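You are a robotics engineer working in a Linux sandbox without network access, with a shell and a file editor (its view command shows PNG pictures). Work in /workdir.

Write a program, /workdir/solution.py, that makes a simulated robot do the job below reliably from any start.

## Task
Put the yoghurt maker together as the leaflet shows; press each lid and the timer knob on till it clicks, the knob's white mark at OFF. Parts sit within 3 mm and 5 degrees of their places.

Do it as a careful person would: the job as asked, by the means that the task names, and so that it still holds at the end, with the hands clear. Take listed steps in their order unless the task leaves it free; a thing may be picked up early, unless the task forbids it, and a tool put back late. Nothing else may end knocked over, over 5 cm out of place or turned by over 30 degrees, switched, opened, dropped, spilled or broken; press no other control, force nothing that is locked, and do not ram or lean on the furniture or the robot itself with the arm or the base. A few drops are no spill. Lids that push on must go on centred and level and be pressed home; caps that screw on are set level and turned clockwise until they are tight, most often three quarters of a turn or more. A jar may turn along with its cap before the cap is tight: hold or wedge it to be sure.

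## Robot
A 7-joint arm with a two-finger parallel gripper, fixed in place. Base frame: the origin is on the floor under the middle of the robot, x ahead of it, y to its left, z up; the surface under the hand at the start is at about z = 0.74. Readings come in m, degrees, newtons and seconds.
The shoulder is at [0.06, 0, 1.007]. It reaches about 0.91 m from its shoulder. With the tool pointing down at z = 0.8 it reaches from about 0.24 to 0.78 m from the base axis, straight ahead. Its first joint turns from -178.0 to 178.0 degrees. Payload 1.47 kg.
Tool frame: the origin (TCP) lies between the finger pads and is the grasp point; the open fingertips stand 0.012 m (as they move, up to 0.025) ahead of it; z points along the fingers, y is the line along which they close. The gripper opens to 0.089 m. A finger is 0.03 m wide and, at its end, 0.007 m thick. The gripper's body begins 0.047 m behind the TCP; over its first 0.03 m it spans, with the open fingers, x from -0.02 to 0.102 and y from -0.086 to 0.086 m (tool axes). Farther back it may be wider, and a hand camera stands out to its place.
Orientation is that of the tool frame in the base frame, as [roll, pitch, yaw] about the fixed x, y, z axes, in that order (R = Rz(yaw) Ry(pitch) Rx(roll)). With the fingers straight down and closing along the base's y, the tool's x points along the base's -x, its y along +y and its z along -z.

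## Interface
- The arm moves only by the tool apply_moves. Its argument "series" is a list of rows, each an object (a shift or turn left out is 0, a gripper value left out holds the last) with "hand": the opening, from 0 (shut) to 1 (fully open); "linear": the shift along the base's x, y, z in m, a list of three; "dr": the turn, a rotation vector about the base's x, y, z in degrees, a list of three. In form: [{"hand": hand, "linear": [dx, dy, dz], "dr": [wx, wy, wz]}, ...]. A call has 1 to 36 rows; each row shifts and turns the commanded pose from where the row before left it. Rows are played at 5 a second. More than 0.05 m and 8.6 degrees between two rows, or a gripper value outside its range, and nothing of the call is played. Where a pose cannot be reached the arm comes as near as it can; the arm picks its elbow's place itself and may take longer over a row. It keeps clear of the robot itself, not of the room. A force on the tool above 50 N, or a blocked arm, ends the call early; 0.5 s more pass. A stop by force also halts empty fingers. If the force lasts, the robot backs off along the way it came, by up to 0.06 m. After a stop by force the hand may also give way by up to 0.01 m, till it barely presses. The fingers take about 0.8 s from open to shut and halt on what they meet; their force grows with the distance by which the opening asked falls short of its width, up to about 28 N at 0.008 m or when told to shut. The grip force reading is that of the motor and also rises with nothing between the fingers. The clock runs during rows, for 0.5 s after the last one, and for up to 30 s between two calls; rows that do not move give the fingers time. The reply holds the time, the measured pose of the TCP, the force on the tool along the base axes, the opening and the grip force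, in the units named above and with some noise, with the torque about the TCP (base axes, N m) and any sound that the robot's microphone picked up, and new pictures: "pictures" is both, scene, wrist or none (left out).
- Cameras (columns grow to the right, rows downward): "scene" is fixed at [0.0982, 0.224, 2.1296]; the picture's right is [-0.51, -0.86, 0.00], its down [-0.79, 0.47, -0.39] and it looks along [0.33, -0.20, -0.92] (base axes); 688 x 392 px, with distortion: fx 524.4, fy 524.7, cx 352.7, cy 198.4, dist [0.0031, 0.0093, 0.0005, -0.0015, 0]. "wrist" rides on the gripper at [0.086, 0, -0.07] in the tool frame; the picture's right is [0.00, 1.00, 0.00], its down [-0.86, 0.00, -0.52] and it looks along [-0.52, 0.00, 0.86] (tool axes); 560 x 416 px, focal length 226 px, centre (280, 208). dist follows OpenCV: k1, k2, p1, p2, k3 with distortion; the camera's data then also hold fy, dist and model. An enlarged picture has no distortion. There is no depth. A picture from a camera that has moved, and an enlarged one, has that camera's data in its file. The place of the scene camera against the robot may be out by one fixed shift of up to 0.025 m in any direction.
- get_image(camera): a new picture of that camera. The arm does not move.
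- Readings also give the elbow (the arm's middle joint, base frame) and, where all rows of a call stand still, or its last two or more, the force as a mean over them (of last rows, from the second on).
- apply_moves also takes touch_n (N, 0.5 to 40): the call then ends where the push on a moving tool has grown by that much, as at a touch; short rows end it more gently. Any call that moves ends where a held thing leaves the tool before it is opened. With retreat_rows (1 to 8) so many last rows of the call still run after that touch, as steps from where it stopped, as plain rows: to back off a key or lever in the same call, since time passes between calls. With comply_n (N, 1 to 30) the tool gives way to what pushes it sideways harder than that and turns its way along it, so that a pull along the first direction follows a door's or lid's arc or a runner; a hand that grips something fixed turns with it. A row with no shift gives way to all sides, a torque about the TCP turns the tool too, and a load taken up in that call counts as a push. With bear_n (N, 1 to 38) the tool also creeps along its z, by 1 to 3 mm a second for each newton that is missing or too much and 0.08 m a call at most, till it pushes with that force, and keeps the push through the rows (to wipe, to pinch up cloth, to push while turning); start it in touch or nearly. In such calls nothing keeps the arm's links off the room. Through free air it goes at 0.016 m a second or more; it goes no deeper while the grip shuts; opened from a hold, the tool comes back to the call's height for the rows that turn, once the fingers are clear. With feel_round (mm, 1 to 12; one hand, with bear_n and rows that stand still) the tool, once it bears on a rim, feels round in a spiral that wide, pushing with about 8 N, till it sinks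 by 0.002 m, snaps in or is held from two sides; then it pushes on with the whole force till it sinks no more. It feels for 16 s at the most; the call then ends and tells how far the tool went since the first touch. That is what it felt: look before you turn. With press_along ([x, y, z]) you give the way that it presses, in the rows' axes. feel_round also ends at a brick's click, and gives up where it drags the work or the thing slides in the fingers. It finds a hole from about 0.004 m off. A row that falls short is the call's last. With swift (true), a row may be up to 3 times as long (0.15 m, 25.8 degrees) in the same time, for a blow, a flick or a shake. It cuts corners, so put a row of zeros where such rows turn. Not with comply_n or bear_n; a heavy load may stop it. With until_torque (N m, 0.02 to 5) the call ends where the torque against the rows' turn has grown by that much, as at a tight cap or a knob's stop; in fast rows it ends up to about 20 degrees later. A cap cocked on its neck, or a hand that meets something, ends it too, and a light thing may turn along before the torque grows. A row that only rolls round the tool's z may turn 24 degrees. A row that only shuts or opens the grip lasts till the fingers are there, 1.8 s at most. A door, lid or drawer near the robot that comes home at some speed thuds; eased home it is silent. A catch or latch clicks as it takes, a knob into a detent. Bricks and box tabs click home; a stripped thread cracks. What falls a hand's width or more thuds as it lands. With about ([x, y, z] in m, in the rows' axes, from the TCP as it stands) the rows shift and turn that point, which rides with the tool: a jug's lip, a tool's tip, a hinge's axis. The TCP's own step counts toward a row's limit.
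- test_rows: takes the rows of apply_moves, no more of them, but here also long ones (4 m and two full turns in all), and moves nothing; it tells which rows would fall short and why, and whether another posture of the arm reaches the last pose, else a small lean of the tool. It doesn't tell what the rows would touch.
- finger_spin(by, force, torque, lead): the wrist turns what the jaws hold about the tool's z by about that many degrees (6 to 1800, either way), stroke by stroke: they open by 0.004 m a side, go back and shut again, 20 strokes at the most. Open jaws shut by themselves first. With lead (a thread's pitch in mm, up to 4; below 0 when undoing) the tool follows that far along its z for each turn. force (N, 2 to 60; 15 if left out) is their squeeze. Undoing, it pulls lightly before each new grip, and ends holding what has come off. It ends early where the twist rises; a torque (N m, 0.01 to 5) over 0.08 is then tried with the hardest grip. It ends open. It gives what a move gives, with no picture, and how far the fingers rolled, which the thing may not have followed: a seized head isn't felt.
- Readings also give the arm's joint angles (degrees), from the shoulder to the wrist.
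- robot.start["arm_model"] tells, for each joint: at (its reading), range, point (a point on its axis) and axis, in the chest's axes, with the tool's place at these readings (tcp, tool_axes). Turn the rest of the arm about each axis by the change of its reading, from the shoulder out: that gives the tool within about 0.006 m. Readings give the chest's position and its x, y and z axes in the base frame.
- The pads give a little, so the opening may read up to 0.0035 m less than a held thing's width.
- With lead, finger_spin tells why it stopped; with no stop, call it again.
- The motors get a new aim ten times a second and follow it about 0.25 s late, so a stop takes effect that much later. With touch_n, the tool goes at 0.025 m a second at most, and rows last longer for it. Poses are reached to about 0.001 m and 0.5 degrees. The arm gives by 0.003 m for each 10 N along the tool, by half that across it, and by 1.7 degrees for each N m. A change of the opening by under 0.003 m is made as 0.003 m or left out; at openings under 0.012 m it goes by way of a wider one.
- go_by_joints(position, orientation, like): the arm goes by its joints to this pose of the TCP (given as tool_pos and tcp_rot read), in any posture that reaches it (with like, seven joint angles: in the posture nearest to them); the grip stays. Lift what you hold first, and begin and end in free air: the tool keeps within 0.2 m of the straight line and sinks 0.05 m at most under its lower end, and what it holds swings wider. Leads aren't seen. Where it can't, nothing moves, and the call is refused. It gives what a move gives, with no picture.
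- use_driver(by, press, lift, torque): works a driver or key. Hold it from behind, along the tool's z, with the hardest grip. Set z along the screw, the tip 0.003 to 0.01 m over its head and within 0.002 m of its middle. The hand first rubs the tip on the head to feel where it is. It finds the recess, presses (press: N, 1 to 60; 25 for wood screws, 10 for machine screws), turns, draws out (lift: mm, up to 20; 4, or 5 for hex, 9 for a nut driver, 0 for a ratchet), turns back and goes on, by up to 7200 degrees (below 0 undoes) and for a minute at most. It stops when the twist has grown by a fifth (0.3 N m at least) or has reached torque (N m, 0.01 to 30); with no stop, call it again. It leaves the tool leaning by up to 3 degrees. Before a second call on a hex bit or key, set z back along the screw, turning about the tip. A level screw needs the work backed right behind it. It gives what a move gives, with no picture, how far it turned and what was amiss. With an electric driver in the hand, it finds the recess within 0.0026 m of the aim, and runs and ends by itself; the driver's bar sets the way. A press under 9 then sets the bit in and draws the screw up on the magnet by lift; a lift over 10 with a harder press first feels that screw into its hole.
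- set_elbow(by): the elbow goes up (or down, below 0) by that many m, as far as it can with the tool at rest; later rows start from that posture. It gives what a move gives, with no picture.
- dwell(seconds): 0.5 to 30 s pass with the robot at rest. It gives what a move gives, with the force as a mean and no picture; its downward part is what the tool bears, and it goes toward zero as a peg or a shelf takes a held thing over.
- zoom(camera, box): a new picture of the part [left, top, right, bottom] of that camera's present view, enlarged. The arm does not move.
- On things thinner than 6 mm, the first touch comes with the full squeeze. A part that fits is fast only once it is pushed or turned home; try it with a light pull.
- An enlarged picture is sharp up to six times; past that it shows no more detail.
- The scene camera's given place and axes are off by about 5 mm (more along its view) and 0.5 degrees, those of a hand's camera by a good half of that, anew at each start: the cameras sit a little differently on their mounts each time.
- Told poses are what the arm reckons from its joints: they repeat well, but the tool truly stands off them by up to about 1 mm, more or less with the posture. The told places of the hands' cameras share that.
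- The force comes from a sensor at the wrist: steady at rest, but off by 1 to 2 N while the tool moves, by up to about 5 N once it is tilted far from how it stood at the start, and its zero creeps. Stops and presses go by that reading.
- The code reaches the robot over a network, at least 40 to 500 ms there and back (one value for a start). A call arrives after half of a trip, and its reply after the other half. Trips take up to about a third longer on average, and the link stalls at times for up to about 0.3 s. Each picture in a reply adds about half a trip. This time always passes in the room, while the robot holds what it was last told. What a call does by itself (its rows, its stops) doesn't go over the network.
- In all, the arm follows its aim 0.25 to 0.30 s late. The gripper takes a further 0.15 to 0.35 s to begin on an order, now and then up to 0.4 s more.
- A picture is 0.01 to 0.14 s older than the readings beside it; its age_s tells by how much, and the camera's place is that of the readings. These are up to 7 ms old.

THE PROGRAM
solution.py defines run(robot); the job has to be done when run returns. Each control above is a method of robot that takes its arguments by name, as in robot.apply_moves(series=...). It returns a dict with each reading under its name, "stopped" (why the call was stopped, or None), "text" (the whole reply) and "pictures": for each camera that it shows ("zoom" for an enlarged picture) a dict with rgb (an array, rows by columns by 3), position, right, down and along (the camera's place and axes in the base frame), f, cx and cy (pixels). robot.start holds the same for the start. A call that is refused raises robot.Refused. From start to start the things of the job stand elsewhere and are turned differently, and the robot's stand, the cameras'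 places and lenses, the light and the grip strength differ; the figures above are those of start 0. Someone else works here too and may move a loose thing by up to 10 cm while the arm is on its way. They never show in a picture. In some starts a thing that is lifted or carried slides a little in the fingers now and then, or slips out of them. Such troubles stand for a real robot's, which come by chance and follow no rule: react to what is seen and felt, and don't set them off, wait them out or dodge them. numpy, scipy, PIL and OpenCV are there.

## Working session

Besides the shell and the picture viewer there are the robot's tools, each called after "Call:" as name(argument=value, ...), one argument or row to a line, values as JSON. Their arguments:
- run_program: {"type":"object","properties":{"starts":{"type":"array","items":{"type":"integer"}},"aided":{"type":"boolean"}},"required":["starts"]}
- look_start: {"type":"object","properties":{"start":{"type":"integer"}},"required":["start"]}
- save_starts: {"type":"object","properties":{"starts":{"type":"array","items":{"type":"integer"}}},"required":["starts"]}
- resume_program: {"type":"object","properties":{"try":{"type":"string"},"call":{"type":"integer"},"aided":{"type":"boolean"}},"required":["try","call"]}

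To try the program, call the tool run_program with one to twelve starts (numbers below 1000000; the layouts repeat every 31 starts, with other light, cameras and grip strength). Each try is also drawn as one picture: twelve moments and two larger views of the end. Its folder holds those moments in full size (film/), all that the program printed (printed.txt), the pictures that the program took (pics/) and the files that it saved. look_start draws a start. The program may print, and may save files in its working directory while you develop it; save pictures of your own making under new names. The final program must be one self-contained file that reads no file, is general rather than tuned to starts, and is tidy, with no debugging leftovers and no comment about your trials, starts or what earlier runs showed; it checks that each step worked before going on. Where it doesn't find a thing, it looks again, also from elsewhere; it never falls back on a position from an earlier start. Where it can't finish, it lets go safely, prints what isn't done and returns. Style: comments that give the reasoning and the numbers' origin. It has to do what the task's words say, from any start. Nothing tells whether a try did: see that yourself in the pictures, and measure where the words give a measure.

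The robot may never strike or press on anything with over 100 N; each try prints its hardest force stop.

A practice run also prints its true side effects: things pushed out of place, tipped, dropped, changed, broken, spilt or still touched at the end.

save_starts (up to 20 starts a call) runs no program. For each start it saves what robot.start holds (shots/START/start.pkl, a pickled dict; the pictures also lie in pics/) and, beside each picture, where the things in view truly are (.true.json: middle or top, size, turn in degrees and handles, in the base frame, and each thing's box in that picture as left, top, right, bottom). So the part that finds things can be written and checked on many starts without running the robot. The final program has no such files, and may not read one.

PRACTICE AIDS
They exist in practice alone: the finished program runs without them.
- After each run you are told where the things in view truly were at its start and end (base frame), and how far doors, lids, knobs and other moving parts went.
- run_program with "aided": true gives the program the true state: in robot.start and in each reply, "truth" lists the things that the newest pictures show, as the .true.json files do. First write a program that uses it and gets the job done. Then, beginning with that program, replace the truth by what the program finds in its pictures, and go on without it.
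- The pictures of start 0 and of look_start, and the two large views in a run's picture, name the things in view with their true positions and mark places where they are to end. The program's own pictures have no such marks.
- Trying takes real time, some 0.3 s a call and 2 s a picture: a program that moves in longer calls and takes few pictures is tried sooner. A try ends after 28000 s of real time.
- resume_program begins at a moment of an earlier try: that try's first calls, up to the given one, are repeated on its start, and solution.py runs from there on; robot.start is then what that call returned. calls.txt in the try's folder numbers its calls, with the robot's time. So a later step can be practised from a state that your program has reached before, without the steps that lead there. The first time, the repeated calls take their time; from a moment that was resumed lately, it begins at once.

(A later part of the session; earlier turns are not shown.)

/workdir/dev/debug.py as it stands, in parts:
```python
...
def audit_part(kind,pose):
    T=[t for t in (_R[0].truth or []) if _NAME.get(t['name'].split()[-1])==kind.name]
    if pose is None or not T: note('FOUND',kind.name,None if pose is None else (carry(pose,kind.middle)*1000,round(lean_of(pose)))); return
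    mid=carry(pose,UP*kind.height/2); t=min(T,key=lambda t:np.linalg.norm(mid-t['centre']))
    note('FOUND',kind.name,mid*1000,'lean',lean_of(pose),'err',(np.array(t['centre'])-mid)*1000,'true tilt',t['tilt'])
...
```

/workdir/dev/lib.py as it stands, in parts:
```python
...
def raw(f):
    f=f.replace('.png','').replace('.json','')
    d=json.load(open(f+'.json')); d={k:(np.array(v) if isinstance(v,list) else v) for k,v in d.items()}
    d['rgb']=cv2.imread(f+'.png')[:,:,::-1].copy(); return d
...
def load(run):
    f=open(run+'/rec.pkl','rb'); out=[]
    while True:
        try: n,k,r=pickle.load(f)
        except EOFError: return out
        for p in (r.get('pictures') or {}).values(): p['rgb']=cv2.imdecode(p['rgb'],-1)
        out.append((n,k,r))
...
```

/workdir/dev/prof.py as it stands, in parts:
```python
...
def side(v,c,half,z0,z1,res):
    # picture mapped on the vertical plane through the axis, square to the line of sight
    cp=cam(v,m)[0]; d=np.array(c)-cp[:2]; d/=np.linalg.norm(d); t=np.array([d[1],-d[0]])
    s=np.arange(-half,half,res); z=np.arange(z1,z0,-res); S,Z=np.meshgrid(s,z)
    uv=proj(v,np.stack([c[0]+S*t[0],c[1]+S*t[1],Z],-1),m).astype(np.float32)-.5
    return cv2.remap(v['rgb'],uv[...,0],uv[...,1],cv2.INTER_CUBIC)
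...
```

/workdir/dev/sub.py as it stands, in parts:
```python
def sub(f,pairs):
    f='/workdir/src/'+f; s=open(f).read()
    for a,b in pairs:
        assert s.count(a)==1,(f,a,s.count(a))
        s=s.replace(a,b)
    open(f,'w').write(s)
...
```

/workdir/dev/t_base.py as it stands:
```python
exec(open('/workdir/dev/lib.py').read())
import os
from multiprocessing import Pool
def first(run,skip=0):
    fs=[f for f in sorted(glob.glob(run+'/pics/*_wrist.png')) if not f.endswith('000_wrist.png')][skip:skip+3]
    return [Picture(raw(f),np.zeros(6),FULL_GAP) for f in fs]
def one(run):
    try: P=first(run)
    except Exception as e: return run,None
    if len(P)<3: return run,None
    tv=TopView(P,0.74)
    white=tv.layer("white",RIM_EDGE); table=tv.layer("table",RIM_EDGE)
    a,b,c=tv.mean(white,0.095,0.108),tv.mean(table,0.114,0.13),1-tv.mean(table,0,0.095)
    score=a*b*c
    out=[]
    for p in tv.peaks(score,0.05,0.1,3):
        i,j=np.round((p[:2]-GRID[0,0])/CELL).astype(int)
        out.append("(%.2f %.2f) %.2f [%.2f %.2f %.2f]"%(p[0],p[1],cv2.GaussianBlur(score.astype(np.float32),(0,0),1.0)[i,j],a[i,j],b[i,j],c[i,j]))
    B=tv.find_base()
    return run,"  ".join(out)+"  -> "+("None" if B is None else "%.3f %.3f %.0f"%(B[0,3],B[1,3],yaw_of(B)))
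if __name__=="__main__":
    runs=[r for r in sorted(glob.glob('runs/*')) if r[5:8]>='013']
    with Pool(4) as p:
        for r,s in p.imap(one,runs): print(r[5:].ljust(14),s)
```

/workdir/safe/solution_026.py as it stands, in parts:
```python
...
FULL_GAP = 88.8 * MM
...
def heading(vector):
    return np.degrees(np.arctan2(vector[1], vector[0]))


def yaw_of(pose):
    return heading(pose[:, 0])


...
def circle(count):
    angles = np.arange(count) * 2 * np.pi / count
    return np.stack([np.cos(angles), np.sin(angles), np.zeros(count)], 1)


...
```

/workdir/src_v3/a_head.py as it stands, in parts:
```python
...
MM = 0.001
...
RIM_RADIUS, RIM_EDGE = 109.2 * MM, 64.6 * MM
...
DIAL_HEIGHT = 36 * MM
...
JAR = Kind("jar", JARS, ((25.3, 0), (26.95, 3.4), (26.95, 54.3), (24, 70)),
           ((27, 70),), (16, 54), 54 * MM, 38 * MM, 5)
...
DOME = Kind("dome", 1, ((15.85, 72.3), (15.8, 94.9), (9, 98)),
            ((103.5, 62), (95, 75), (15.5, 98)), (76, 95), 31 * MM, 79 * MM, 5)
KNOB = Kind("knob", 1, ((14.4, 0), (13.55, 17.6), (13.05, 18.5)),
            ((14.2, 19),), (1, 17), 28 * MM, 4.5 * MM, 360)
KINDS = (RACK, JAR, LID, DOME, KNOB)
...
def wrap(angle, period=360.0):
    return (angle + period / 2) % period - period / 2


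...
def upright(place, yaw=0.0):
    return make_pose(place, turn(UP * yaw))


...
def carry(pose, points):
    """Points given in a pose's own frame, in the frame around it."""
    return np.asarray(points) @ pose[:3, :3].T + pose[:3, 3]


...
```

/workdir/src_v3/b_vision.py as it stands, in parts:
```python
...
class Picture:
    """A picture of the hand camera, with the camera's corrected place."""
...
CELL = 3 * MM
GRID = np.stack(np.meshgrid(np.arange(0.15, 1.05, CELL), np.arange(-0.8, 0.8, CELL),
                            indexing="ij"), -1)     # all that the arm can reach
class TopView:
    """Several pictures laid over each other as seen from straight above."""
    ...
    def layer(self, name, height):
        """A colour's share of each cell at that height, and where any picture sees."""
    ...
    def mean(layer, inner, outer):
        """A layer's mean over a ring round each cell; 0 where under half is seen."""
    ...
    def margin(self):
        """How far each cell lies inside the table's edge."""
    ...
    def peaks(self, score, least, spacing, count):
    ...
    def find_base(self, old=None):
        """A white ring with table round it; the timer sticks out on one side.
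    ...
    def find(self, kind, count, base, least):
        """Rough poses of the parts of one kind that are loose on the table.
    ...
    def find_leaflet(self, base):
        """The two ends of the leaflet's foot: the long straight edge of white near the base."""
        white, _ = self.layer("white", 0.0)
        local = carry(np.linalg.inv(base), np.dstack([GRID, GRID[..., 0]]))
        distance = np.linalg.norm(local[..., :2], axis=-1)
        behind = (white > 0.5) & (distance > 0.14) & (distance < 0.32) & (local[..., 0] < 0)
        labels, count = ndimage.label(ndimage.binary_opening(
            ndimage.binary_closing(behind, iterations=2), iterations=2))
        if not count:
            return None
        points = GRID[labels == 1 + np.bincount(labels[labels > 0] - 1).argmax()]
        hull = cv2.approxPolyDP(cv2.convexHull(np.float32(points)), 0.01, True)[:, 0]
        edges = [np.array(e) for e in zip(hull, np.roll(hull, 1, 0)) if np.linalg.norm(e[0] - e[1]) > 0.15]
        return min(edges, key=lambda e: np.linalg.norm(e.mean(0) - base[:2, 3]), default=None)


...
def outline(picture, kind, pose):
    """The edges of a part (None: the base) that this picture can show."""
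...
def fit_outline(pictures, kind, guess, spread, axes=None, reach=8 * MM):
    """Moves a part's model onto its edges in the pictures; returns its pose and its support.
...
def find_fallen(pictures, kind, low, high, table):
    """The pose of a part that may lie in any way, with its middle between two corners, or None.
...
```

```bash
cd /workdir && cat > dev/t_base2.py <<'E'
exec(open('/workdir/dev/t_base.py').read().split("def one")[0])
def one(run):
    try: P=first(run)
    except Exception as e: return run,None
    if len(P)<3: return run,None
    tv=TopView(P,0.74)
    white=tv.layer("white",RIM_EDGE); table=tv.layer("table",RIM_EDGE)
    a,b,c=tv.mean(white,0.095,0.108),tv.mean(table,0.114,0.13),1-tv.mean(table,0,0.095)
    score=a*b*c
    white, table = tv.layer("white", DIAL_HEIGHT), tv.layer("table", DIAL_HEIGHT)
    pod, free = tv.mean(white, 0, 0.026), tv.mean(table, 0, 0.012)
    out=[]
    for p in tv.peaks(score,0.15,0.15,4):
        i,j=np.round((p[:2]-GRID[0,0])/CELL).astype(int)
        yaws = np.arange(0.0, 360, 1)
        probes = np.array([[0.138, 0, 0], [0.145, 0.052, 0], [0.145, -0.052, 0]])
        cells = np.stack([carry(upright(p, yaw), probes)[:, :2] for yaw in yaws])
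        cells = ((cells - GRID[0, 0]) / CELL).T
        fit = [ndimage.map_coordinates(image, cells[:, k], order=1) for k, image in enumerate((pod, free, free))]
        f1=(fit[0]*(fit[1]+fit[2])).max(); f2=(fit[0]*fit[1]*fit[2]).max()
        t=time.time()
        pose,sup=fit_outline(P,None,upright(p),[8*MM,8*MM,3*MM,0,0,0],reach=10*MM)
        n=sum(len(outline(q,None,pose)[0]) for q in P)
        out.append((p[0],p[1],score[i,j],f1,f2,tv.margin[i,j],sup,n,time.time()-t))
    return run,np.array(out)
if __name__=="__main__":
    runs=[r for r in sorted(glob.glob('runs/*')) if r[5:8]>='013']
    T,F=[],[]
    with Pool(2) as p:
        for r,s in p.imap(one,runs):
            if s is None: continue
            for row in s: (T if 0.55<row[0]<0.76 and abs(row[1])<0.2 else F).append(row)
            if 'start23' in r or 'start71' in r: print(r);print(s)
    T,F=np.array(T),np.array(F)
    print('cols x y score podsum podprod margin support n time')
    print(len(T),'true min',T.min(0),'\n   med',np.median(T,0)); print(len(F),'false max',F.max(0),'\n   med',np.median(F,0))
    print(F[np.argsort(-F[:,6])[:6]]); print(F[np.argsort(-F[:,4])[:6]])
E
time python3 dev/t_base2.py
```

```text
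runs/021_start71
[[  0.68   0.03   0.6    1.84   0.85   0.32   0.89 309.     0.09]
 [  0.89  -0.11   0.54   0.62   0.04   0.12   0.29  36.     0.02]
 [  0.88   0.14   0.48   0.71   0.03   0.11   0.15  27.     0.02]
 [  0.19  -0.38   0.31   1.     0.     0.     0.01  77.     0.03]]
runs/027_start23
[[  0.89  -0.1    0.56   0.62   0.04   0.12   0.3   36.     0.08]
 [  0.69   0.04   0.56   1.79   0.8    0.31   0.92 292.     0.04]
 [  0.88   0.15   0.41   0.83   0.03   0.1    0.19  36.     0.02]
 [  0.19  -0.39   0.3    1.     0.     0.     0.02  84.     0.03]]
cols x y score podsum podprod margin support n time
79 true min [  0.61  -0.09   0.56   1.64   0.67   0.29   0.66 253.     0.04] 
   med [  0.63   0.02   0.76   1.97   0.97   0.35   0.95 332.     0.09]
237 false max [ 0.9   0.39  0.59  1.    0.28  0.13  0.57 87.    0.08] 
   med [ 0.88  0.05  0.44  0.99  0.03  0.11  0.1  45.    0.02]
[[ 0.87  0.18  0.45  0.95  0.24  0.09  0.57 21.    0.02]
 [ 0.87  0.18  0.45  0.95  0.24  0.09  0.57 21.    0.02]
 [ 0.88  0.18  0.46  0.95  0.19  0.09  0.57 21.    0.03]
 [ 0.87  0.18  0.45  0.95  0.24  0.09  0.57 21.    0.02]
 [ 0.87 -0.17  0.4   1.    0.13  0.1   0.47 30.    0.02]
 [ 0.89  0.23  0.38  0.98  0.08  0.04  0.45 30.    0.02]]
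[[ 0.88  0.12  0.57  0.98  0.28  0.11  0.14 40.    0.02]
 [ 0.87  0.18  0.42  0.96  0.27  0.09  0.15 47.    0.02]
 [ 0.87  0.18  0.42  0.96  0.27  0.09  0.19 58.    0.02]
 [ 0.87  0.18  0.43  0.98  0.26  0.09  0.2  47.    0.02]
 [ 0.88  0.13  0.56  0.98  0.26  0.11  0.   44.    0.02]
 [ 0.87  0.19  0.43  0.98  0.26  0.09  0.25 55.    0.02]]
real	0m18.840s
user	0m33.041s
sys	0m3.999s
```

```bash
cd /workdir && cp -r src src_v4 && grep -n "def find_base" -A 32 src/b_vision.py | head -40; grep -n "pose = find_fallen" -B2 -A4 src/e_job.py; tail -5 src/b_vision.py; head -4 src/c_arm.py; cat dev/final.py
```

```text
177:    def find_base(self, old=None):
178-        """A white ring with table round it; the timer sticks out on one side.
179-
180-        Jars hide much of the ring, so a filled base is only sought near its old place.
181-        """
182-        white = self.layer("white", RIM_EDGE)
183-        table = self.layer("table", RIM_EDGE)
184-        score = (self.mean(white, 0.095, 0.108) * self.mean(table, 0.114, 0.13)
185-                 * (1 - self.mean(table, 0, 0.095)))
186-        if old is not None:
187-            score *= np.linalg.norm(GRID - old[:2, 3], axis=-1) < 0.12
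188-        for place in self.peaks(score, 0.15, 0.2, 1):
189-            white, table = self.layer("white", DIAL_HEIGHT), self.layer("table", DIAL_HEIGHT)
190-            # Only the timer has table on both its sides; the leaflet is wider.
191-            pod, free = self.mean(white, 0, 0.026), self.mean(table, 0, 0.012)
192-            yaws = np.arange(0.0, 360, 1)
193-            probes = np.array([[0.138, 0, 0], [0.145, 0.052, 0], [0.145, -0.052, 0]])
194-            cells = np.stack([carry(upright(place, yaw), probes)[:, :2] for yaw in yaws])
195-            cells = ((cells - GRID[0, 0]) / CELL).T
196-            fit = [ndimage.map_coordinates(image, cells[:, k], order=1)
197-                   for k, image in enumerate((pod, free, free))]
198-            fit = fit[0] * (fit[1] + fit[2])
199-            if fit.max() > 0.5:
200-                return upright(place, heading(circle(360)[fit > 0.9 * fit.max()].sum(0)))
201-        return None
202-
203-    def find(self, kind, count, base, least):
204-        """Rough poses of the parts of one kind that are loose on the table.
205-
206-        Each is a patch of its colour and size. Table must show round it, which
207-        rules out the leaflet's drawings and whatever lies on other tables.
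208-        `least` is the share of the patch that must have the colour.
209-        """
166-        low, high = point - reach, point + reach
167-        low[2], high[2] = self.table + 5 * MM, np.clip(high[2] - self.table, 0.12, 0.18) + self.table
168:        pose = find_fallen(pictures, kind, low, high, self.table)
169-        audit_part(kind, pose)
170-        return pose
171-
172-    def locate(self, kind, guess, reach, least=0.45):
            score = support + lead + 0.07 * pose[2, 2] + 0.2 * sum(right_way(p, kind, pose) for p in pictures)
            note("  guess", lean_of(guess), lean_of(pose), lead, support, score)
            if score > best:
                best, found = score, pose
    return found
# ------------------------------------------------------------------ the arm

MAX_TWIST = 160.0       # the last joint ends at 175 degrees

import re,glob,ast,collections
src=''.join(open(f).read() for f in sorted(glob.glob('/workdir/src/[a-e]_*.py')))
out=''.join(l for l in src.splitlines(True) if not re.match(r'\s*(note|keep|audit|audit_part)\(',l))
out=out.rstrip('\n')+'\n'
open('/workdir/solution.py','w').write(out)
t=ast.parse(out)
for i,l in enumerate(out.splitlines(),1):
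    if len(l)>120 or l!=l.rstrip(): print('style',i,len(l))
if '\n\n\n\n' in out: print('blank lines')
for f in ast.walk(t):
    if isinstance(f,ast.FunctionDef):
        st={n.id for n in ast.walk(f) if isinstance(n,ast.Name) and isinstance(n.ctx,ast.Store)}|{a.arg for a in f.args.args}
        ld={n.id for n in ast.walk(f) if isinstance(n,ast.Name) and isinstance(n.ctx,ast.Load)}
        u=st-ld-{'_','self'}
        if u: print('unused',f.name,u)
words=collections.Counter(re.findall(r'\w+',out))
for n in ast.walk(t):
    if isinstance(n,(ast.FunctionDef,ast.ClassDef)) and words[n.name]<2: print('unused def',n.name)
for n in t.body:
    if isinstance(n,ast.Assign):
        for x in ast.walk(n.targets[0]):
            if isinstance(x,ast.Name) and words[x.id]<2: print('unused const',x.id)
print(len(out.splitlines()),'lines')
```

```bash
cd /workdir && grep -n "get_image" runs/026_start17/calls.txt | head -30; ls runs/026_start17/pics | grep wrist.png | tr '\n' ' '
```

```text
5:5 6.7 s get_image
7:7 9.8 s get_image
9:9 12.8 s get_image
49:49 71.9 s get_image
51:51 74.8 s get_image
53:53 77.6 s get_image
64:64 95.5 s get_image
66:66 98.4 s get_image
68:68 101.4 s get_image
218:218 332.1 s get_image
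220:220 334.9 s get_image
222:222 338.0 s get_image
415:415 596.0 s get_image
417:417 598.9 s get_image
419:419 601.7 s get_image
446:446 641.3 s get_image
448:448 644.2 s get_image
450:450 647.1 s get_image
000_wrist.png 006_wrist.png 008_wrist.png 011_wrist.png 060_wrist.png 063_wrist.png 065_wrist.png 079_wrist.png 081_wrist.png 084_wrist.png 253_wrist.png 255_wrist.png 257_wrist.png 461_wrist.png 463_wrist.png 465_wrist.png 493_wrist.png 495_wrist.png 498_wrist.png 
```

```bash
cd /workdir && python3 - <<'E'
import cv2,glob,numpy as np
d='runs/026_start17/pics/'
fs=sorted(glob.glob(d+'*.png'))
sel=[d+n for n in ('060_wrist.png','063_wrist.png','065_wrist.png')]+[f for f in fs if 66<=int(f.split('/')[-1][:3])<=78]+[d+n for n in ('079_wrist.png','081_wrist.png','084_wrist.png')]
print(sel)
ims=[cv2.resize(cv2.imread(f),(420,312)) for f in sel]
for im,f in zip(ims,sel): cv2.putText(im,f.split('/')[-1],(4,14),0,0.5,(0,255,255),1)
while len(ims)%4: ims.append(ims[0]*0)
cv2.imwrite('v/a.png',np.vstack([np.hstack(ims[i:i+4]) for i in range(0,len(ims),4)]))
E
```

```text
['runs/026_start17/pics/060_wrist.png', 'runs/026_start17/pics/063_wrist.png', 'runs/026_start17/pics/065_wrist.png', 'runs/026_start17/pics/068_zoom.png', 'runs/026_start17/pics/072_zoom.png', 'runs/026_start17/pics/079_wrist.png', 'runs/026_start17/pics/081_wrist.png', 'runs/026_start17/pics/084_wrist.png']
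```

View /workdir/v/a.png

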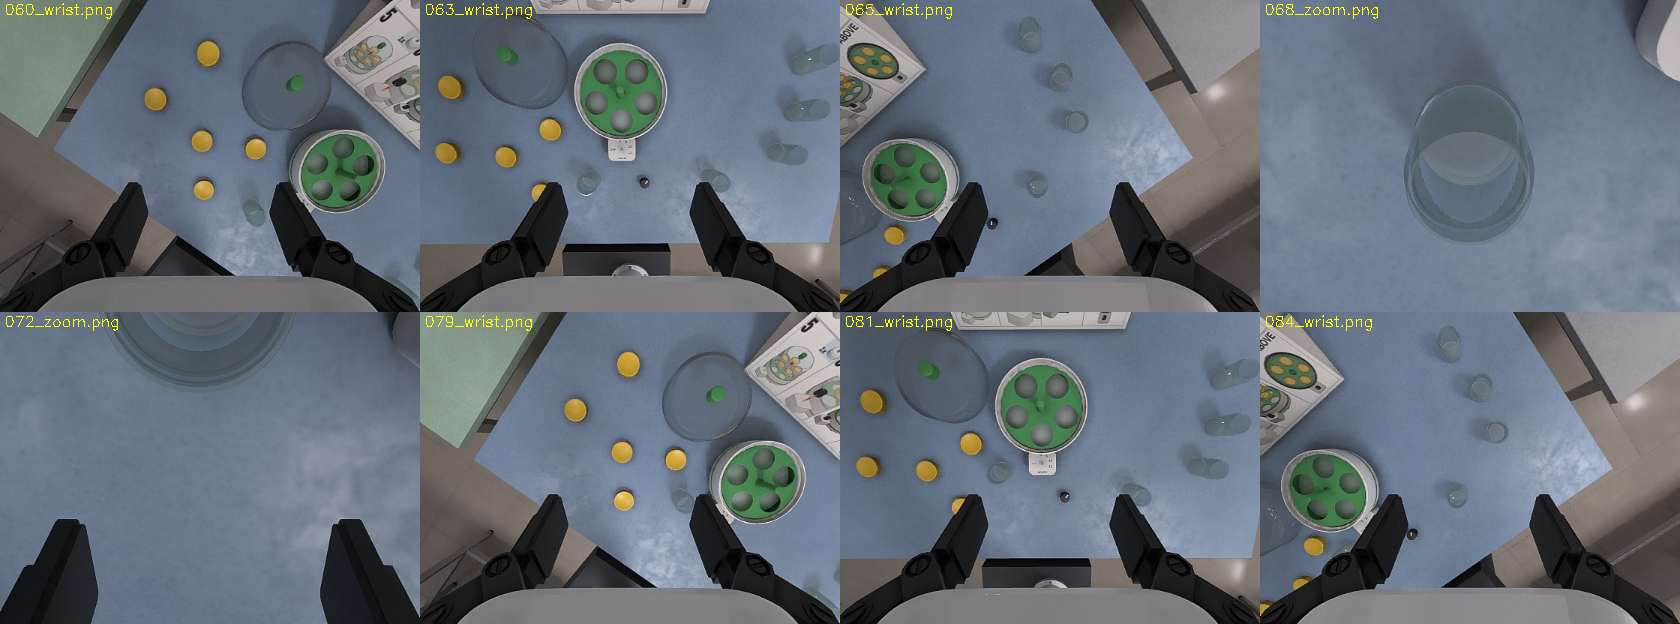

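```bash
cd /workdir && python3 - <<'E'
exec(open('/workdir/dev/sub.py').read())
s=open('src/b_vision.py').read()
a=s.index('    def find_base(self, old=None):'); b=s.index('    def find(self, kind, count, base, least):')
new='''    def find_base(self, old=None):
        """A white ring with table round it; the timer sticks out on one side.

        The leaflet's corners look much like such a ring, so the timer and the
        rim's round edge choose between the likeliest places. Jars hide much of
        the ring, so a filled base is only sought near its old place.
        """
        white, table = self.layer("white", RIM_EDGE), self.layer("table", RIM_EDGE)
        ring = (self.mean(white, 0.095, 0.108) * self.mean(table, 0.114, 0.13)
                * (1 - self.mean(table, 0, 0.095)))
        if old is not None:
            ring *= np.linalg.norm(GRID - old[:2, 3], axis=-1) < 0.12
        # Only the timer has table on both its sides; the leaflet is wider.
        white = self.mean(self.layer("white", DIAL_HEIGHT), 0, 0.026)
        table = self.mean(self.layer("table", DIAL_HEIGHT), 0, 0.012)
        probes = np.array([[0.138, 0, 0], [0.145, 0.052, 0], [0.145, -0.052, 0]])
        best, found = 0, None
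        for place in self.peaks(ring, 0.15, 0.2, 4):
            cells = np.stack([carry(upright(place, yaw), probes)[:, :2] for yaw in range(360)])
            cells = ((cells - GRID[0, 0]) / CELL).T
            box, left, right = (ndimage.map_coordinates(image, cells[:, k], order=1)
                                for k, image in enumerate((white, table, table)))
            timer = box * (left + right) / 2
            _, rim = fit_outline(self.pictures, None, upright(place), [8 * MM, 8 * MM, 3 * MM, 0, 0, 0])
            if timer.max() > 0.25 and timer.max() + rim > best:
                best = timer.max() + rim
                found = upright(place, heading(circle(360)[timer > 0.9 * timer.max()].sum(0)))
        return found

'''
s=s[:a]+new+s[b:]
s=s.rstrip('\n')+'\n\n\n'
open('src/b_vision.py','w').write(s)
s=open('src/e_job.py').read()
old='''        pose = find_fallen(pictures, kind, low, high, self.table)
        audit_part(kind, pose)
        return pose
'''
assert old in s
s=s.replace(old,'''        return find_fallen(pictures, kind, low, high, self.table)
''')
open('src/e_job.py','w').write(s)
E
cat > dev/t_base3.py <<'E'
exec(open('/workdir/dev/lib.py').read())
from multiprocessing import Pool
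import importlib.util
spec=importlib.util.spec_from_file_location('old','/workdir/safe/solution_026.py'); old=importlib.util.module_from_spec(spec); sys.modules['old']=old; spec.loader.exec_module(old)
def groups(run):
    fs=[f for f in sorted(glob.glob(run+'/pics/*_wrist.png')) if not f.endswith('000_wrist.png')]
    out=[];last=-99
    for f in fs:
        n=int(f.split('/')[-1].split('_')[0])
        if n-last>6: out.append([])
        out[-1].append(f); last=n
    return [g for g in out if len(g)>=3]
def one(run):
    res=[];B0=None;tc=None
    for g in groups(run):
        P=[Picture(raw(f),np.zeros(6),FULL_GAP,tc) for f in g]
        if tc is None: tc=np.median([p.table_colour for p in P],axis=0)
        a=TopView(P,0.74).find_base(B0); b=old.TopView(P,0.74).find_base(B0)
        f=lambda B:(np.nan,)*3 if B is None else (B[0,3],B[1,3],yaw_of(B))
        res.append(f(a)+f(b)+(len(g),))
        if B0 is None: B0=a
    return run,np.array(res)
if __name__=="__main__":
    runs=[r for r in sorted(glob.glob('runs/*')) if r[5:8]>='013']; n=0; none=0
    with Pool(2) as p:
        for r,s in p.imap(one,runs):
            for k,row in enumerate(s):
                n+=1; none+=np.isnan(row[0])
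                if not np.allclose(row[:3],row[3:6],atol=1e-3,equal_nan=True) or not (0.55<row[0]<0.76): print(r,k,row)
    print(n,'surveys; none found in',none)
E
time python3 dev/t_base3.py
```

```text
runs/027_start23 0 [   0.69    0.04 -178.      0.89   -0.1   154.      3.  ]
575 surveys; none found in 0
real	2m26.661s
user	4m43.707s
sys	0m3.229s
```

```bash
cd /workdir && cat > dev/t_marg.py <<'E'
exec(open('/workdir/dev/t_base3.py').read().split("def one")[0])
def one(run):
    G=groups(run)
    if not G: return run,None,None
    P=[Picture(raw(f),np.zeros(6),FULL_GAP) for f in G[0]]
    tv=TopView(P,0.74); base=tv.find_base(); out=[]
    for kind in KINDS:
        height, radius, inner, outer = np.array({"rack": (21, 95, 103, 120), "jar": (35, 24, 42, 56), "lid": (12, 27, 36, 48),"dome": (88, 14, 28, 50), "knob": (12, 12, 22, 36)}[kind.name]) * MM
        own = tv.layer(kind.name, height)
        score = tv.mean(own, 0, radius) - tv.mean(own, inner, outer).clip(0)
        tab=tv.mean(tv.layer("table", height), inner, outer)
        score *= tab > 1.6 * 0.3
        score *= tv.margin > 25 * MM
        score *= np.linalg.norm(GRID - base[:2, 3], axis=-1) > RIM_RADIUS + radius / 2
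        sm=cv2.GaussianBlur(score.astype(np.float32),(0,0),1.0)
        ps=tv.peaks(score,0.01,1.7*radius,kind.count+1); v=[];t=[]
        for p in ps:
            i,j=np.round((p[:2]-GRID[0,0])/CELL).astype(int); v.append(sm[i,j]); t.append(tab[i,j])
        v+=[0]*7; t+=[0]*7
        out+= [v[kind.count-1],v[kind.count],min(t[:kind.count])]
    L=tv.find_leaflet(base)
    return run,np.array(out),(None if L is None else L.ravel())
if __name__=="__main__":
    runs=[r for r in sorted(glob.glob('runs/*')) if r[5:8]>='020']; A=[];N=[]
    with Pool(2) as p:
        for r,s,L in p.imap(one,runs):
            if s is None: continue
            A.append(s);N.append(r)
            if r[5:8]>='026' or L is None: print(r[5:].ljust(13),s,L)
    A=np.array(A); print('per kind: weakest true, best false, table share')
    for k,kind in enumerate(KINDS):
        a=A[:,3*k:3*k+3]; print(kind.name,'true min %.2f (%s) med %.2f | false max %.2f (%s) | table min %.2f (%s)'%(a[:,0].min(),N[a[:,0].argmin()],np.median(a[:,0]),a[:,1].max(),N[a[:,1].argmax()],a[:,2].min(),N[a[:,2].argmin()]))
E
time python3 dev/t_marg.py
```

```text
026_start16   [0.63 0.08 0.96 0.54 0.2  1.   0.88 0.   0.94 0.94 0.66 1.   0.67 0.34 1.  ] [ 0.84 -0.29  0.83  0.13]
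026_start17   [0.61 0.06 0.97 0.55 0.26 1.   0.9  0.   0.97 0.94 0.61 1.   0.67 0.34 0.99] [ 0.84 -0.19  0.83  0.22]
026_start18   [0.63 0.08 0.92 0.58 0.23 1.   0.93 0.   0.98 0.95 0.59 1.   0.68 0.33 1.  ] [ 0.87 -0.23  0.88  0.18]
026_start19   [0.63 0.05 0.96 0.53 0.41 1.   0.87 0.   0.97 0.95 0.55 1.   0.66 0.3  1.  ] [ 0.83 -0.18  0.84  0.23]
026_start20   [0.63 0.05 0.96 0.65 0.26 1.   0.87 0.   0.98 0.95 0.62 1.   0.57 0.33 1.  ] [ 0.83 -0.19  0.83  0.22]
026_start21   [0.61 0.08 0.99 0.49 0.47 1.   0.84 0.   0.97 0.95 0.76 1.   0.7  0.38 1.  ] [ 0.77 -0.19  0.84  0.13]
027_start22   [0.61 0.05 0.96 0.55 0.32 1.   0.9  0.   0.98 0.95 0.61 1.   0.64 0.34 1.  ] [ 0.83 -0.25  0.83  0.12]
027_start23   [0.63 0.05 0.98 0.65 0.29 1.   0.9  0.   0.95 0.95 0.58 1.   0.63 0.33 1.  ] [ 0.83 -0.18  0.81  0.09]
027_start24   [0.61 0.05 0.98 0.7  0.23 0.99 0.9  0.   0.97 0.96 0.61 1.   0.7  0.34 1.  ] [ 0.84 -0.19  0.84  0.23]
027_start25   [0.64 0.04 0.95 0.53 0.19 1.   0.89 0.   0.97 0.94 0.6  0.99 0.61 0.35 1.  ] [ 0.82 -0.2   0.82  0.21]
027_start26   [0.63 0.06 0.98 0.58 0.26 1.   0.92 0.   0.98 0.95 0.55 1.   0.63 0.31 1.  ] [ 0.84 -0.19  0.83  0.22]
027_start27   [0.63 0.06 0.98 0.67 0.23 1.   0.93 0.   0.99 0.96 0.58 1.   0.66 0.37 1.  ] [ 0.83 -0.18  0.83  0.23]
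per kind: weakest true, best false, table share
rack true min 0.61 (runs/025_start98) med 0.62 | false max 0.08 (runs/026_start18) | table min 0.92 (runs/026_start18)
jar true min 0.45 (runs/024_start74) med 0.57 | false max 0.50 (runs/021_start71) | table min 0.95 (runs/025_start99)
lid true min 0.61 (runs/025_start98) med 0.90 | false max 0.00 (runs/020_start33) | table min 0.91 (runs/025_start98)
dome true min 0.90 (runs/021_start62) med 0.95 | false max 0.76 (runs/026_start21) | table min 0.99 (runs/021_start62)
knob true min 0.49 (runs/025_start108) med 0.66 | false max 0.46 (runs/021_start76) | table min 0.99 (runs/020_start44)
real	0m31.323s
user	0m54.054s
sys	0m8.042s
```

```bash
cd /workdir && cat > dev/t_top.py <<'E'
exec(open('/workdir/dev/t_base3.py').read().split("def one")[0])
ims=[]
for run in sys.argv[1:]:
    run,_,k=run.partition(':')
    G=groups('runs/'+run)
    P=[Picture(raw(f),np.zeros(6),FULL_GAP) for f in G[int(k or 0)]]
    tv=TopView(P,0.74); base=tv.find_base()
    w=tv.layer('white',0)[0]; j=tv.layer('jar',0.035)[0]
    px=lambda p:(int((p[1]-GRID[0,0,1])/CELL),int((p[0]-GRID[0,0,0])/CELL))
    a=np.dstack([w*255]*3).astype(np.uint8).copy(); L=tv.find_leaflet(base)
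    if L is not None: cv2.line(a,px(L[0]),px(L[1]),(0,0,255),1)
    b=np.dstack([(j*127+128).clip(0,255)]*3).astype(np.uint8).copy()
    for n,p in enumerate(tv.find(JAR,7,base,0.25)): cv2.circle(b,px(p[:2,3]),10,(0,200,0) if n<5 else (0,0,255),1)
    for n,p in enumerate(tv.find(KNOB,2,base,0.25)): cv2.circle(b,px(p[:2,3]),5,(255,0,0) if n<1 else (255,0,255),1)
    for n,p in enumerate(tv.find(DOME,2,base,0.25)): cv2.circle(b,px(p[:2,3]),5,(0,255,255) if n<1 else (0,128,255),2)
    ims.append(np.hstack([a[::-1,::-1],b[::-1,::-1]]))
cv2.imwrite('v/a.png',cv2.resize(np.vstack(ims),None,fx=1.3,fy=1.3))
E
python3 dev/t_top.py 026_start21 027_start23 021_start71 026_start19
```

```text
(no output)
```

View /workdir/v/a.png

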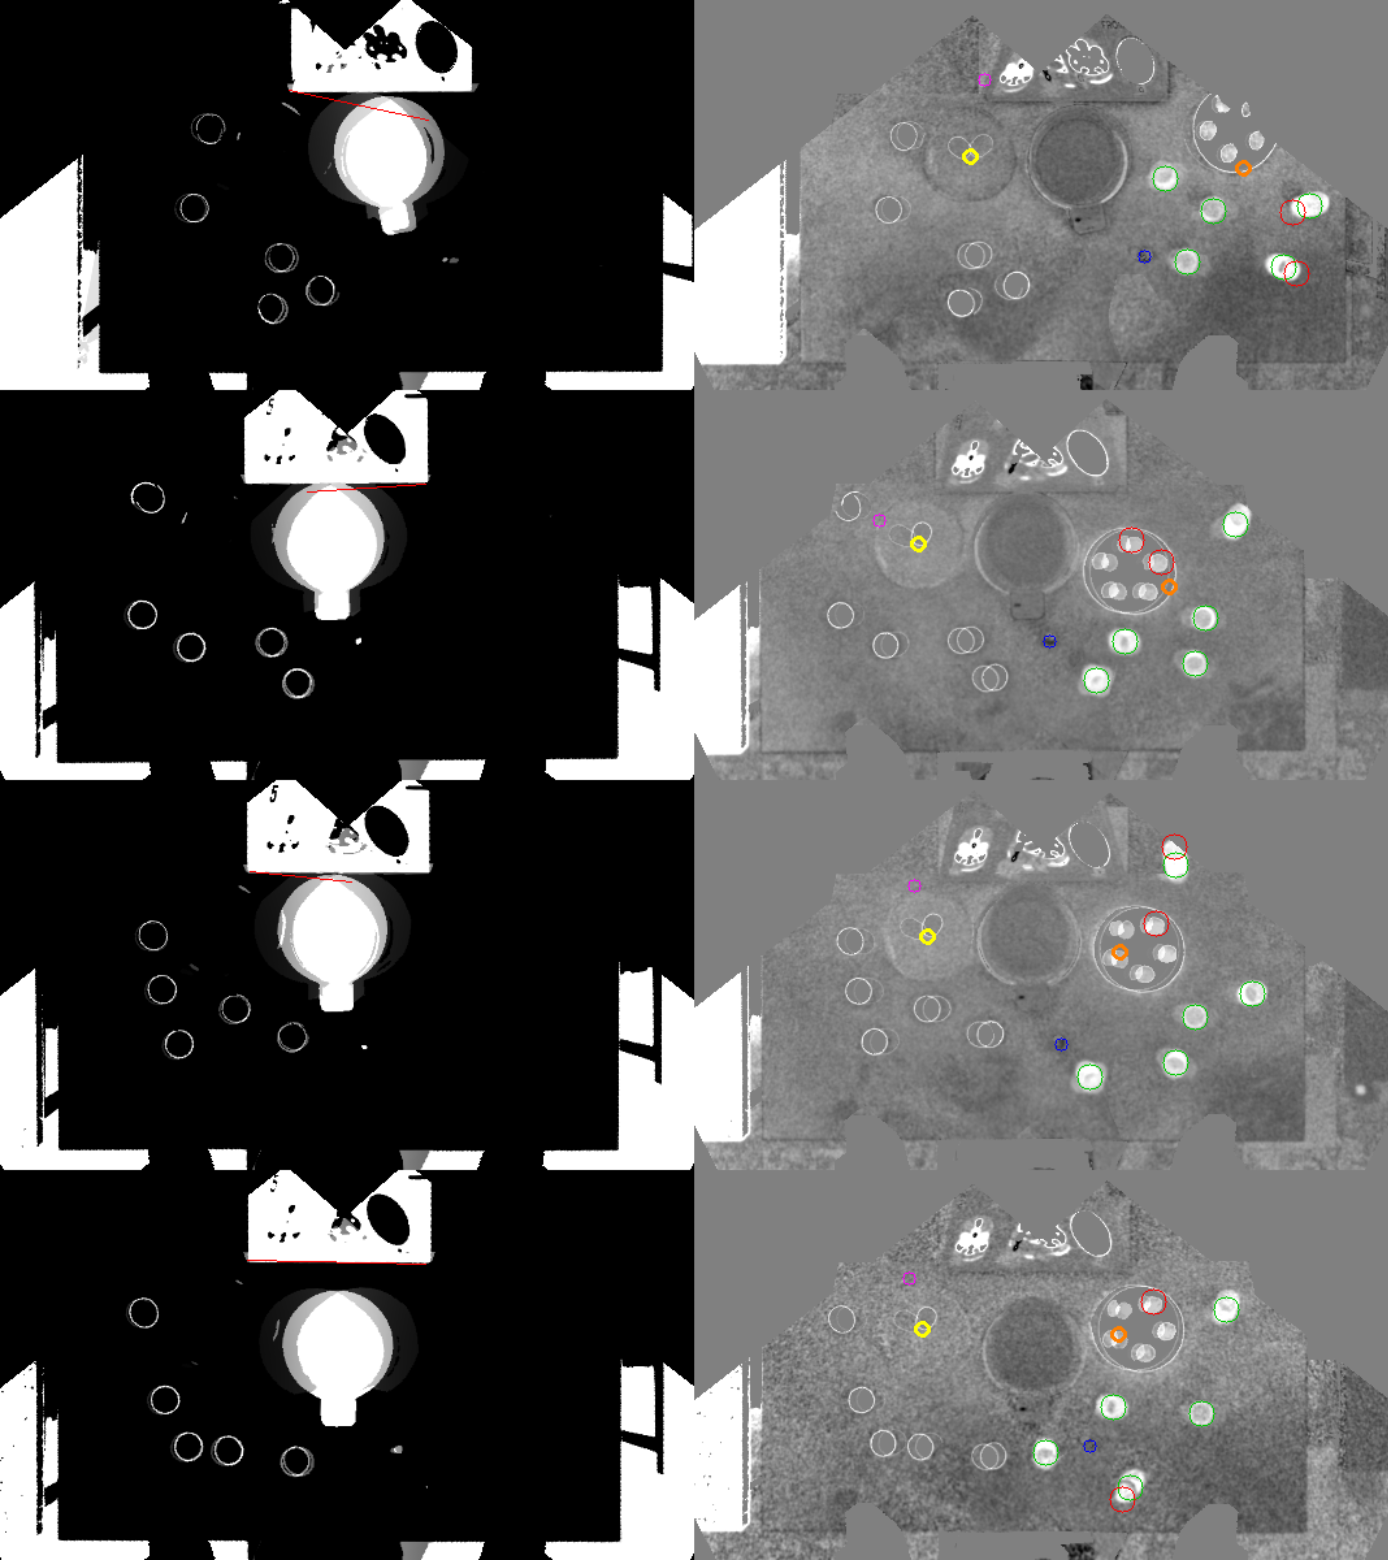

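```bash
cd /workdir && cat > dev/t_leaf0.py <<'E'
exec(open('/workdir/dev/t_base3.py').read().split("def one")[0])
def one(run):
    res=[];B0=None;tc=None
    for g in groups(run):
        P=[Picture(raw(f),np.zeros(6),FULL_GAP,tc) for f in g]
        if tc is None: tc=np.median([p.table_colour for p in P],axis=0)
        tv=TopView(P,0.74); b=tv.find_base(B0)
        if B0 is None: B0=b
        res.append((run,g[0],len(g),b,(tv.layer('white',0.0)[0]*255).astype(np.uint8)))
    return res
if __name__=="__main__":
    runs=[r for r in sorted(glob.glob('runs/*')) if r[5:8]>='020']
    with Pool(2) as p: pickle.dump(sum(p.map(one,runs),[]),open('dev/leaf.pkl','wb'))
E
python3 dev/t_leaf0.py
cat > dev/t_leaf.py <<'E'
exec(open('/workdir/dev/lib.py').read())
D=pickle.load(open('dev/leaf.pkl','rb'))
def leaf(white,base,r0,r1):
    local = carry(np.linalg.inv(base), np.dstack([GRID, GRID[..., 0]]))
    distance = np.linalg.norm(local[..., :2], axis=-1)
    behind = (white > 0.5) & (distance > r0) & (distance < r1) & (local[..., 0] < 0)
    labels, count = ndimage.label(ndimage.binary_opening(ndimage.binary_closing(behind, iterations=2), iterations=2))
    if not count: return None
    points = GRID[labels == 1 + np.bincount(labels[labels > 0] - 1).argmax()]
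    hull = cv2.approxPolyDP(cv2.convexHull(np.float32(points)), 0.01, True)[:, 0]
    edges = [np.array(e) for e in zip(hull, np.roll(hull, 1, 0)) if np.linalg.norm(e[0] - e[1]) > 0.15]
    return min(edges, key=lambda e: np.linalg.norm(e.mean(0) - base[:2, 3]), default=None)
for r0,r1 in ((0.14,0.32),(0.16,0.32),(0.17,0.32),(0.17,0.4),(0.18,0.4),(0.17,0.45)):
    bad=[];Ls=[]
    for run,f,n,b,w in D:
        L=leaf(w/255,b,r0,r1)
        if L is None: bad.append((run[5:],n,None)); continue
        d=L[1]-L[0]; ln=np.linalg.norm(d); ang=wrap(heading(d)-90,180); Ls.append(ln)
        if not 0.38<ln<0.46 or abs(ang)>4: bad.append((run[5:],n,round(float(ln),2),round(float(ang))))
    print(r0,r1,len(D),'bad',len(bad),'len min/med/max %.2f %.2f %.2f'%(min(Ls),np.median(Ls),max(Ls)),bad[:8] if len(bad)>14 else bad)
E
python3 dev/t_leaf.py
```

```text
0.14 0.32 439 bad 48 len min/med/max 0.17 0.41 0.43 [('020_start41', 3, 0.35, 0), ('020_start41', 3, 0.35, 0), ('020_start41', 3, 0.37, -1), ('020_start41', 3, 0.37, -1), ('020_start44', 3, 0.35, 0), ('020_start44', 3, 0.37, -1), ('020_start45', 3, 0.35, 0), ('020_start45', 3, 0.24, 6)]
0.16 0.32 439 bad 34 len min/med/max 0.20 0.41 0.43 [('020_start41', 3, 0.35, 0), ('020_start41', 3, 0.35, 0), ('020_start41', 3, 0.37, -1), ('020_start41', 3, 0.37, -1), ('020_start44', 3, 0.35, 0), ('020_start44', 3, 0.37, -1), ('020_start45', 3, 0.35, 0), ('020_start45', 3, 0.24, -2)]
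0.17 0.32 439 bad 27 len min/med/max 0.20 0.41 0.43 [('020_start41', 3, 0.35, 0), ('020_start41', 3, 0.35, 0), ('020_start41', 3, 0.37, -1), ('020_start41', 3, 0.37, -1), ('020_start44', 3, 0.35, 0), ('020_start44', 3, 0.37, -1), ('020_start45', 3, 0.35, 0), ('021_start64', 3, 0.2, -4)]
0.17 0.4 439 bad 14 len min/med/max 0.31 0.41 0.43 [('020_start41', 3, 0.37, -1), ('020_start41', 3, 0.37, -1), ('020_start44', 3, 0.37, -1), ('020_start45', 5, 0.38, 0), ('020_start45', 3, 0.35, 0), ('021_start71', 3, 0.35, 0), ('022_start38', 3, 0.35, 0), ('022_start39', 3, 0.38, 0), ('022_start39', 3, 0.35, 0), ('022_start44', 5, 0.31, 1), ('024_start67', 3, 0.37, 0), ('024_start68', 5, 0.34, 1), ('025_start93', 5, 0.35, 0), ('027_start22', 3, 0.36, 0)]
0.18 0.4 439 bad 14 len min/med/max 0.31 0.41 0.43 [('020_start41', 3, 0.37, -1), ('020_start41', 3, 0.37, -1), ('020_start44', 3, 0.37, -1), ('020_start45', 5, 0.38, 0), ('020_start45', 3, 0.35, 0), ('021_start71', 3, 0.35, 0), ('022_start38', 3, 0.35, 0), ('022_start39', 3, 0.38, 0), ('022_start39', 3, 0.35, 0), ('022_start44', 5, 0.31, 1), ('024_start67', 3, 0.37, 0), ('024_start68', 5, 0.34, 1), ('025_start93', 5, 0.35, 0), ('027_start22', 3, 0.36, 0)]
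0.17 0.45 439 bad 15 len min/med/max 0.31 0.41 0.43 [('020_start41', 3, 0.37, -1), ('020_start41', 3, 0.37, -1), ('020_start44', 3, 0.37, -1), ('020_start45', 5, 0.38, 0), ('020_start45', 3, 0.35, 0), ('021_start71', 3, 0.35, 0), ('022_start38', 3, 0.35, 0), ('022_start39', 3, 0.38, 0)]
```

```bash
cd /workdir && python3 - <<'E'
s=open('src/b_vision.py').read()
old='''        behind = (white > 0.5) & (distance > 0.14) & (distance < 0.32) & (local[..., 0] < 0)
'''
new='''        # Seen aslant, the base's own white reaches 0.16 m out on the table.
        behind = (white > 0.5) & (distance > 0.17) & (distance < 0.4) & (local[..., 0] < 0)
'''
assert old in s
open('src/b_vision.py','w').write(s.replace(old,new))
E
python3 dev/final.py && diff safe/solution_026.py solution.py; cp solution.py safe/solution_028.py
```

```text
unused def run
1816 lines
432c432,434
<         Jars hide much of the ring, so a filled base is only sought near its old place.
---
>         The leaflet's corners look much like such a ring, so the timer and the
>         rim's round edge choose between the likeliest places. Jars hide much of
>         the ring, so a filled base is only sought near its old place.
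434,437c436,438
<         white = self.layer("white", RIM_EDGE)
<         table = self.layer("table", RIM_EDGE)
<         score = (self.mean(white, 0.095, 0.108) * self.mean(table, 0.114, 0.13)
<                  * (1 - self.mean(table, 0, 0.095)))
---
>         white, table = self.layer("white", RIM_EDGE), self.layer("table", RIM_EDGE)
>         ring = (self.mean(white, 0.095, 0.108) * self.mean(table, 0.114, 0.13)
>                 * (1 - self.mean(table, 0, 0.095)))
439,446c440,447
<             score *= np.linalg.norm(GRID - old[:2, 3], axis=-1) < 0.12
<         for place in self.peaks(score, 0.15, 0.2, 1):
<             white, table = self.layer("white", DIAL_HEIGHT), self.layer("table", DIAL_HEIGHT)
<             # Only the timer has table on both its sides; the leaflet is wider.
<             pod, free = self.mean(white, 0, 0.026), self.mean(table, 0, 0.012)
<             yaws = np.arange(0.0, 360, 1)
<             probes = np.array([[0.138, 0, 0], [0.145, 0.052, 0], [0.145, -0.052, 0]])
<             cells = np.stack([carry(upright(place, yaw), probes)[:, :2] for yaw in yaws])
---
>             ring *= np.linalg.norm(GRID - old[:2, 3], axis=-1) < 0.12
>         # Only the timer has table on both its sides; the leaflet is wider.
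>         white = self.mean(self.layer("white", DIAL_HEIGHT), 0, 0.026)
>         table = self.mean(self.layer("table", DIAL_HEIGHT), 0, 0.012)
>         probes = np.array([[0.138, 0, 0], [0.145, 0.052, 0], [0.145, -0.052, 0]])
>         best, found = 0, None
>         for place in self.peaks(ring, 0.15, 0.2, 4):
>             cells = np.stack([carry(upright(place, yaw), probes)[:, :2] for yaw in range(360)])
448,453c449,456
<             fit = [ndimage.map_coordinates(image, cells[:, k], order=1)
<                    for k, image in enumerate((pod, free, free))]
<             fit = fit[0] * (fit[1] + fit[2])
<             if fit.max() > 0.5:
<                 return upright(place, heading(circle(360)[fit > 0.9 * fit.max()].sum(0)))
<         return None
---
>             box, left, right = (ndimage.map_coordinates(image, cells[:, k], order=1)
>                                 for k, image in enumerate((white, table, table)))
>             timer = box * (left + right) / 2
>             _, rim = fit_outline(self.pictures, None, upright(place), [8 * MM, 8 * MM, 3 * MM, 0, 0, 0])
>             if timer.max() > 0.25 and timer.max() + rim > best:
>                 best = timer.max() + rim
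>                 found = upright(place, heading(circle(360)[timer > 0.9 * timer.max()].sum(0)))
>         return found
486c489,490
<         behind = (white > 0.5) & (distance > 0.14) & (distance < 0.32) & (local[..., 0] < 0)
---
>         # Seen aslant, the base's own white reaches 0.16 m out on the table.
>         behind = (white > 0.5) & (distance > 0.17) & (distance < 0.4) & (local[..., 0] < 0)
844a849,850
> 
> 
1380,1381c1386
<         pose = find_fallen(pictures, kind, low, high, self.table)
<         return pose
---
>         return find_fallen(pictures, kind, low, high, self.table)
```

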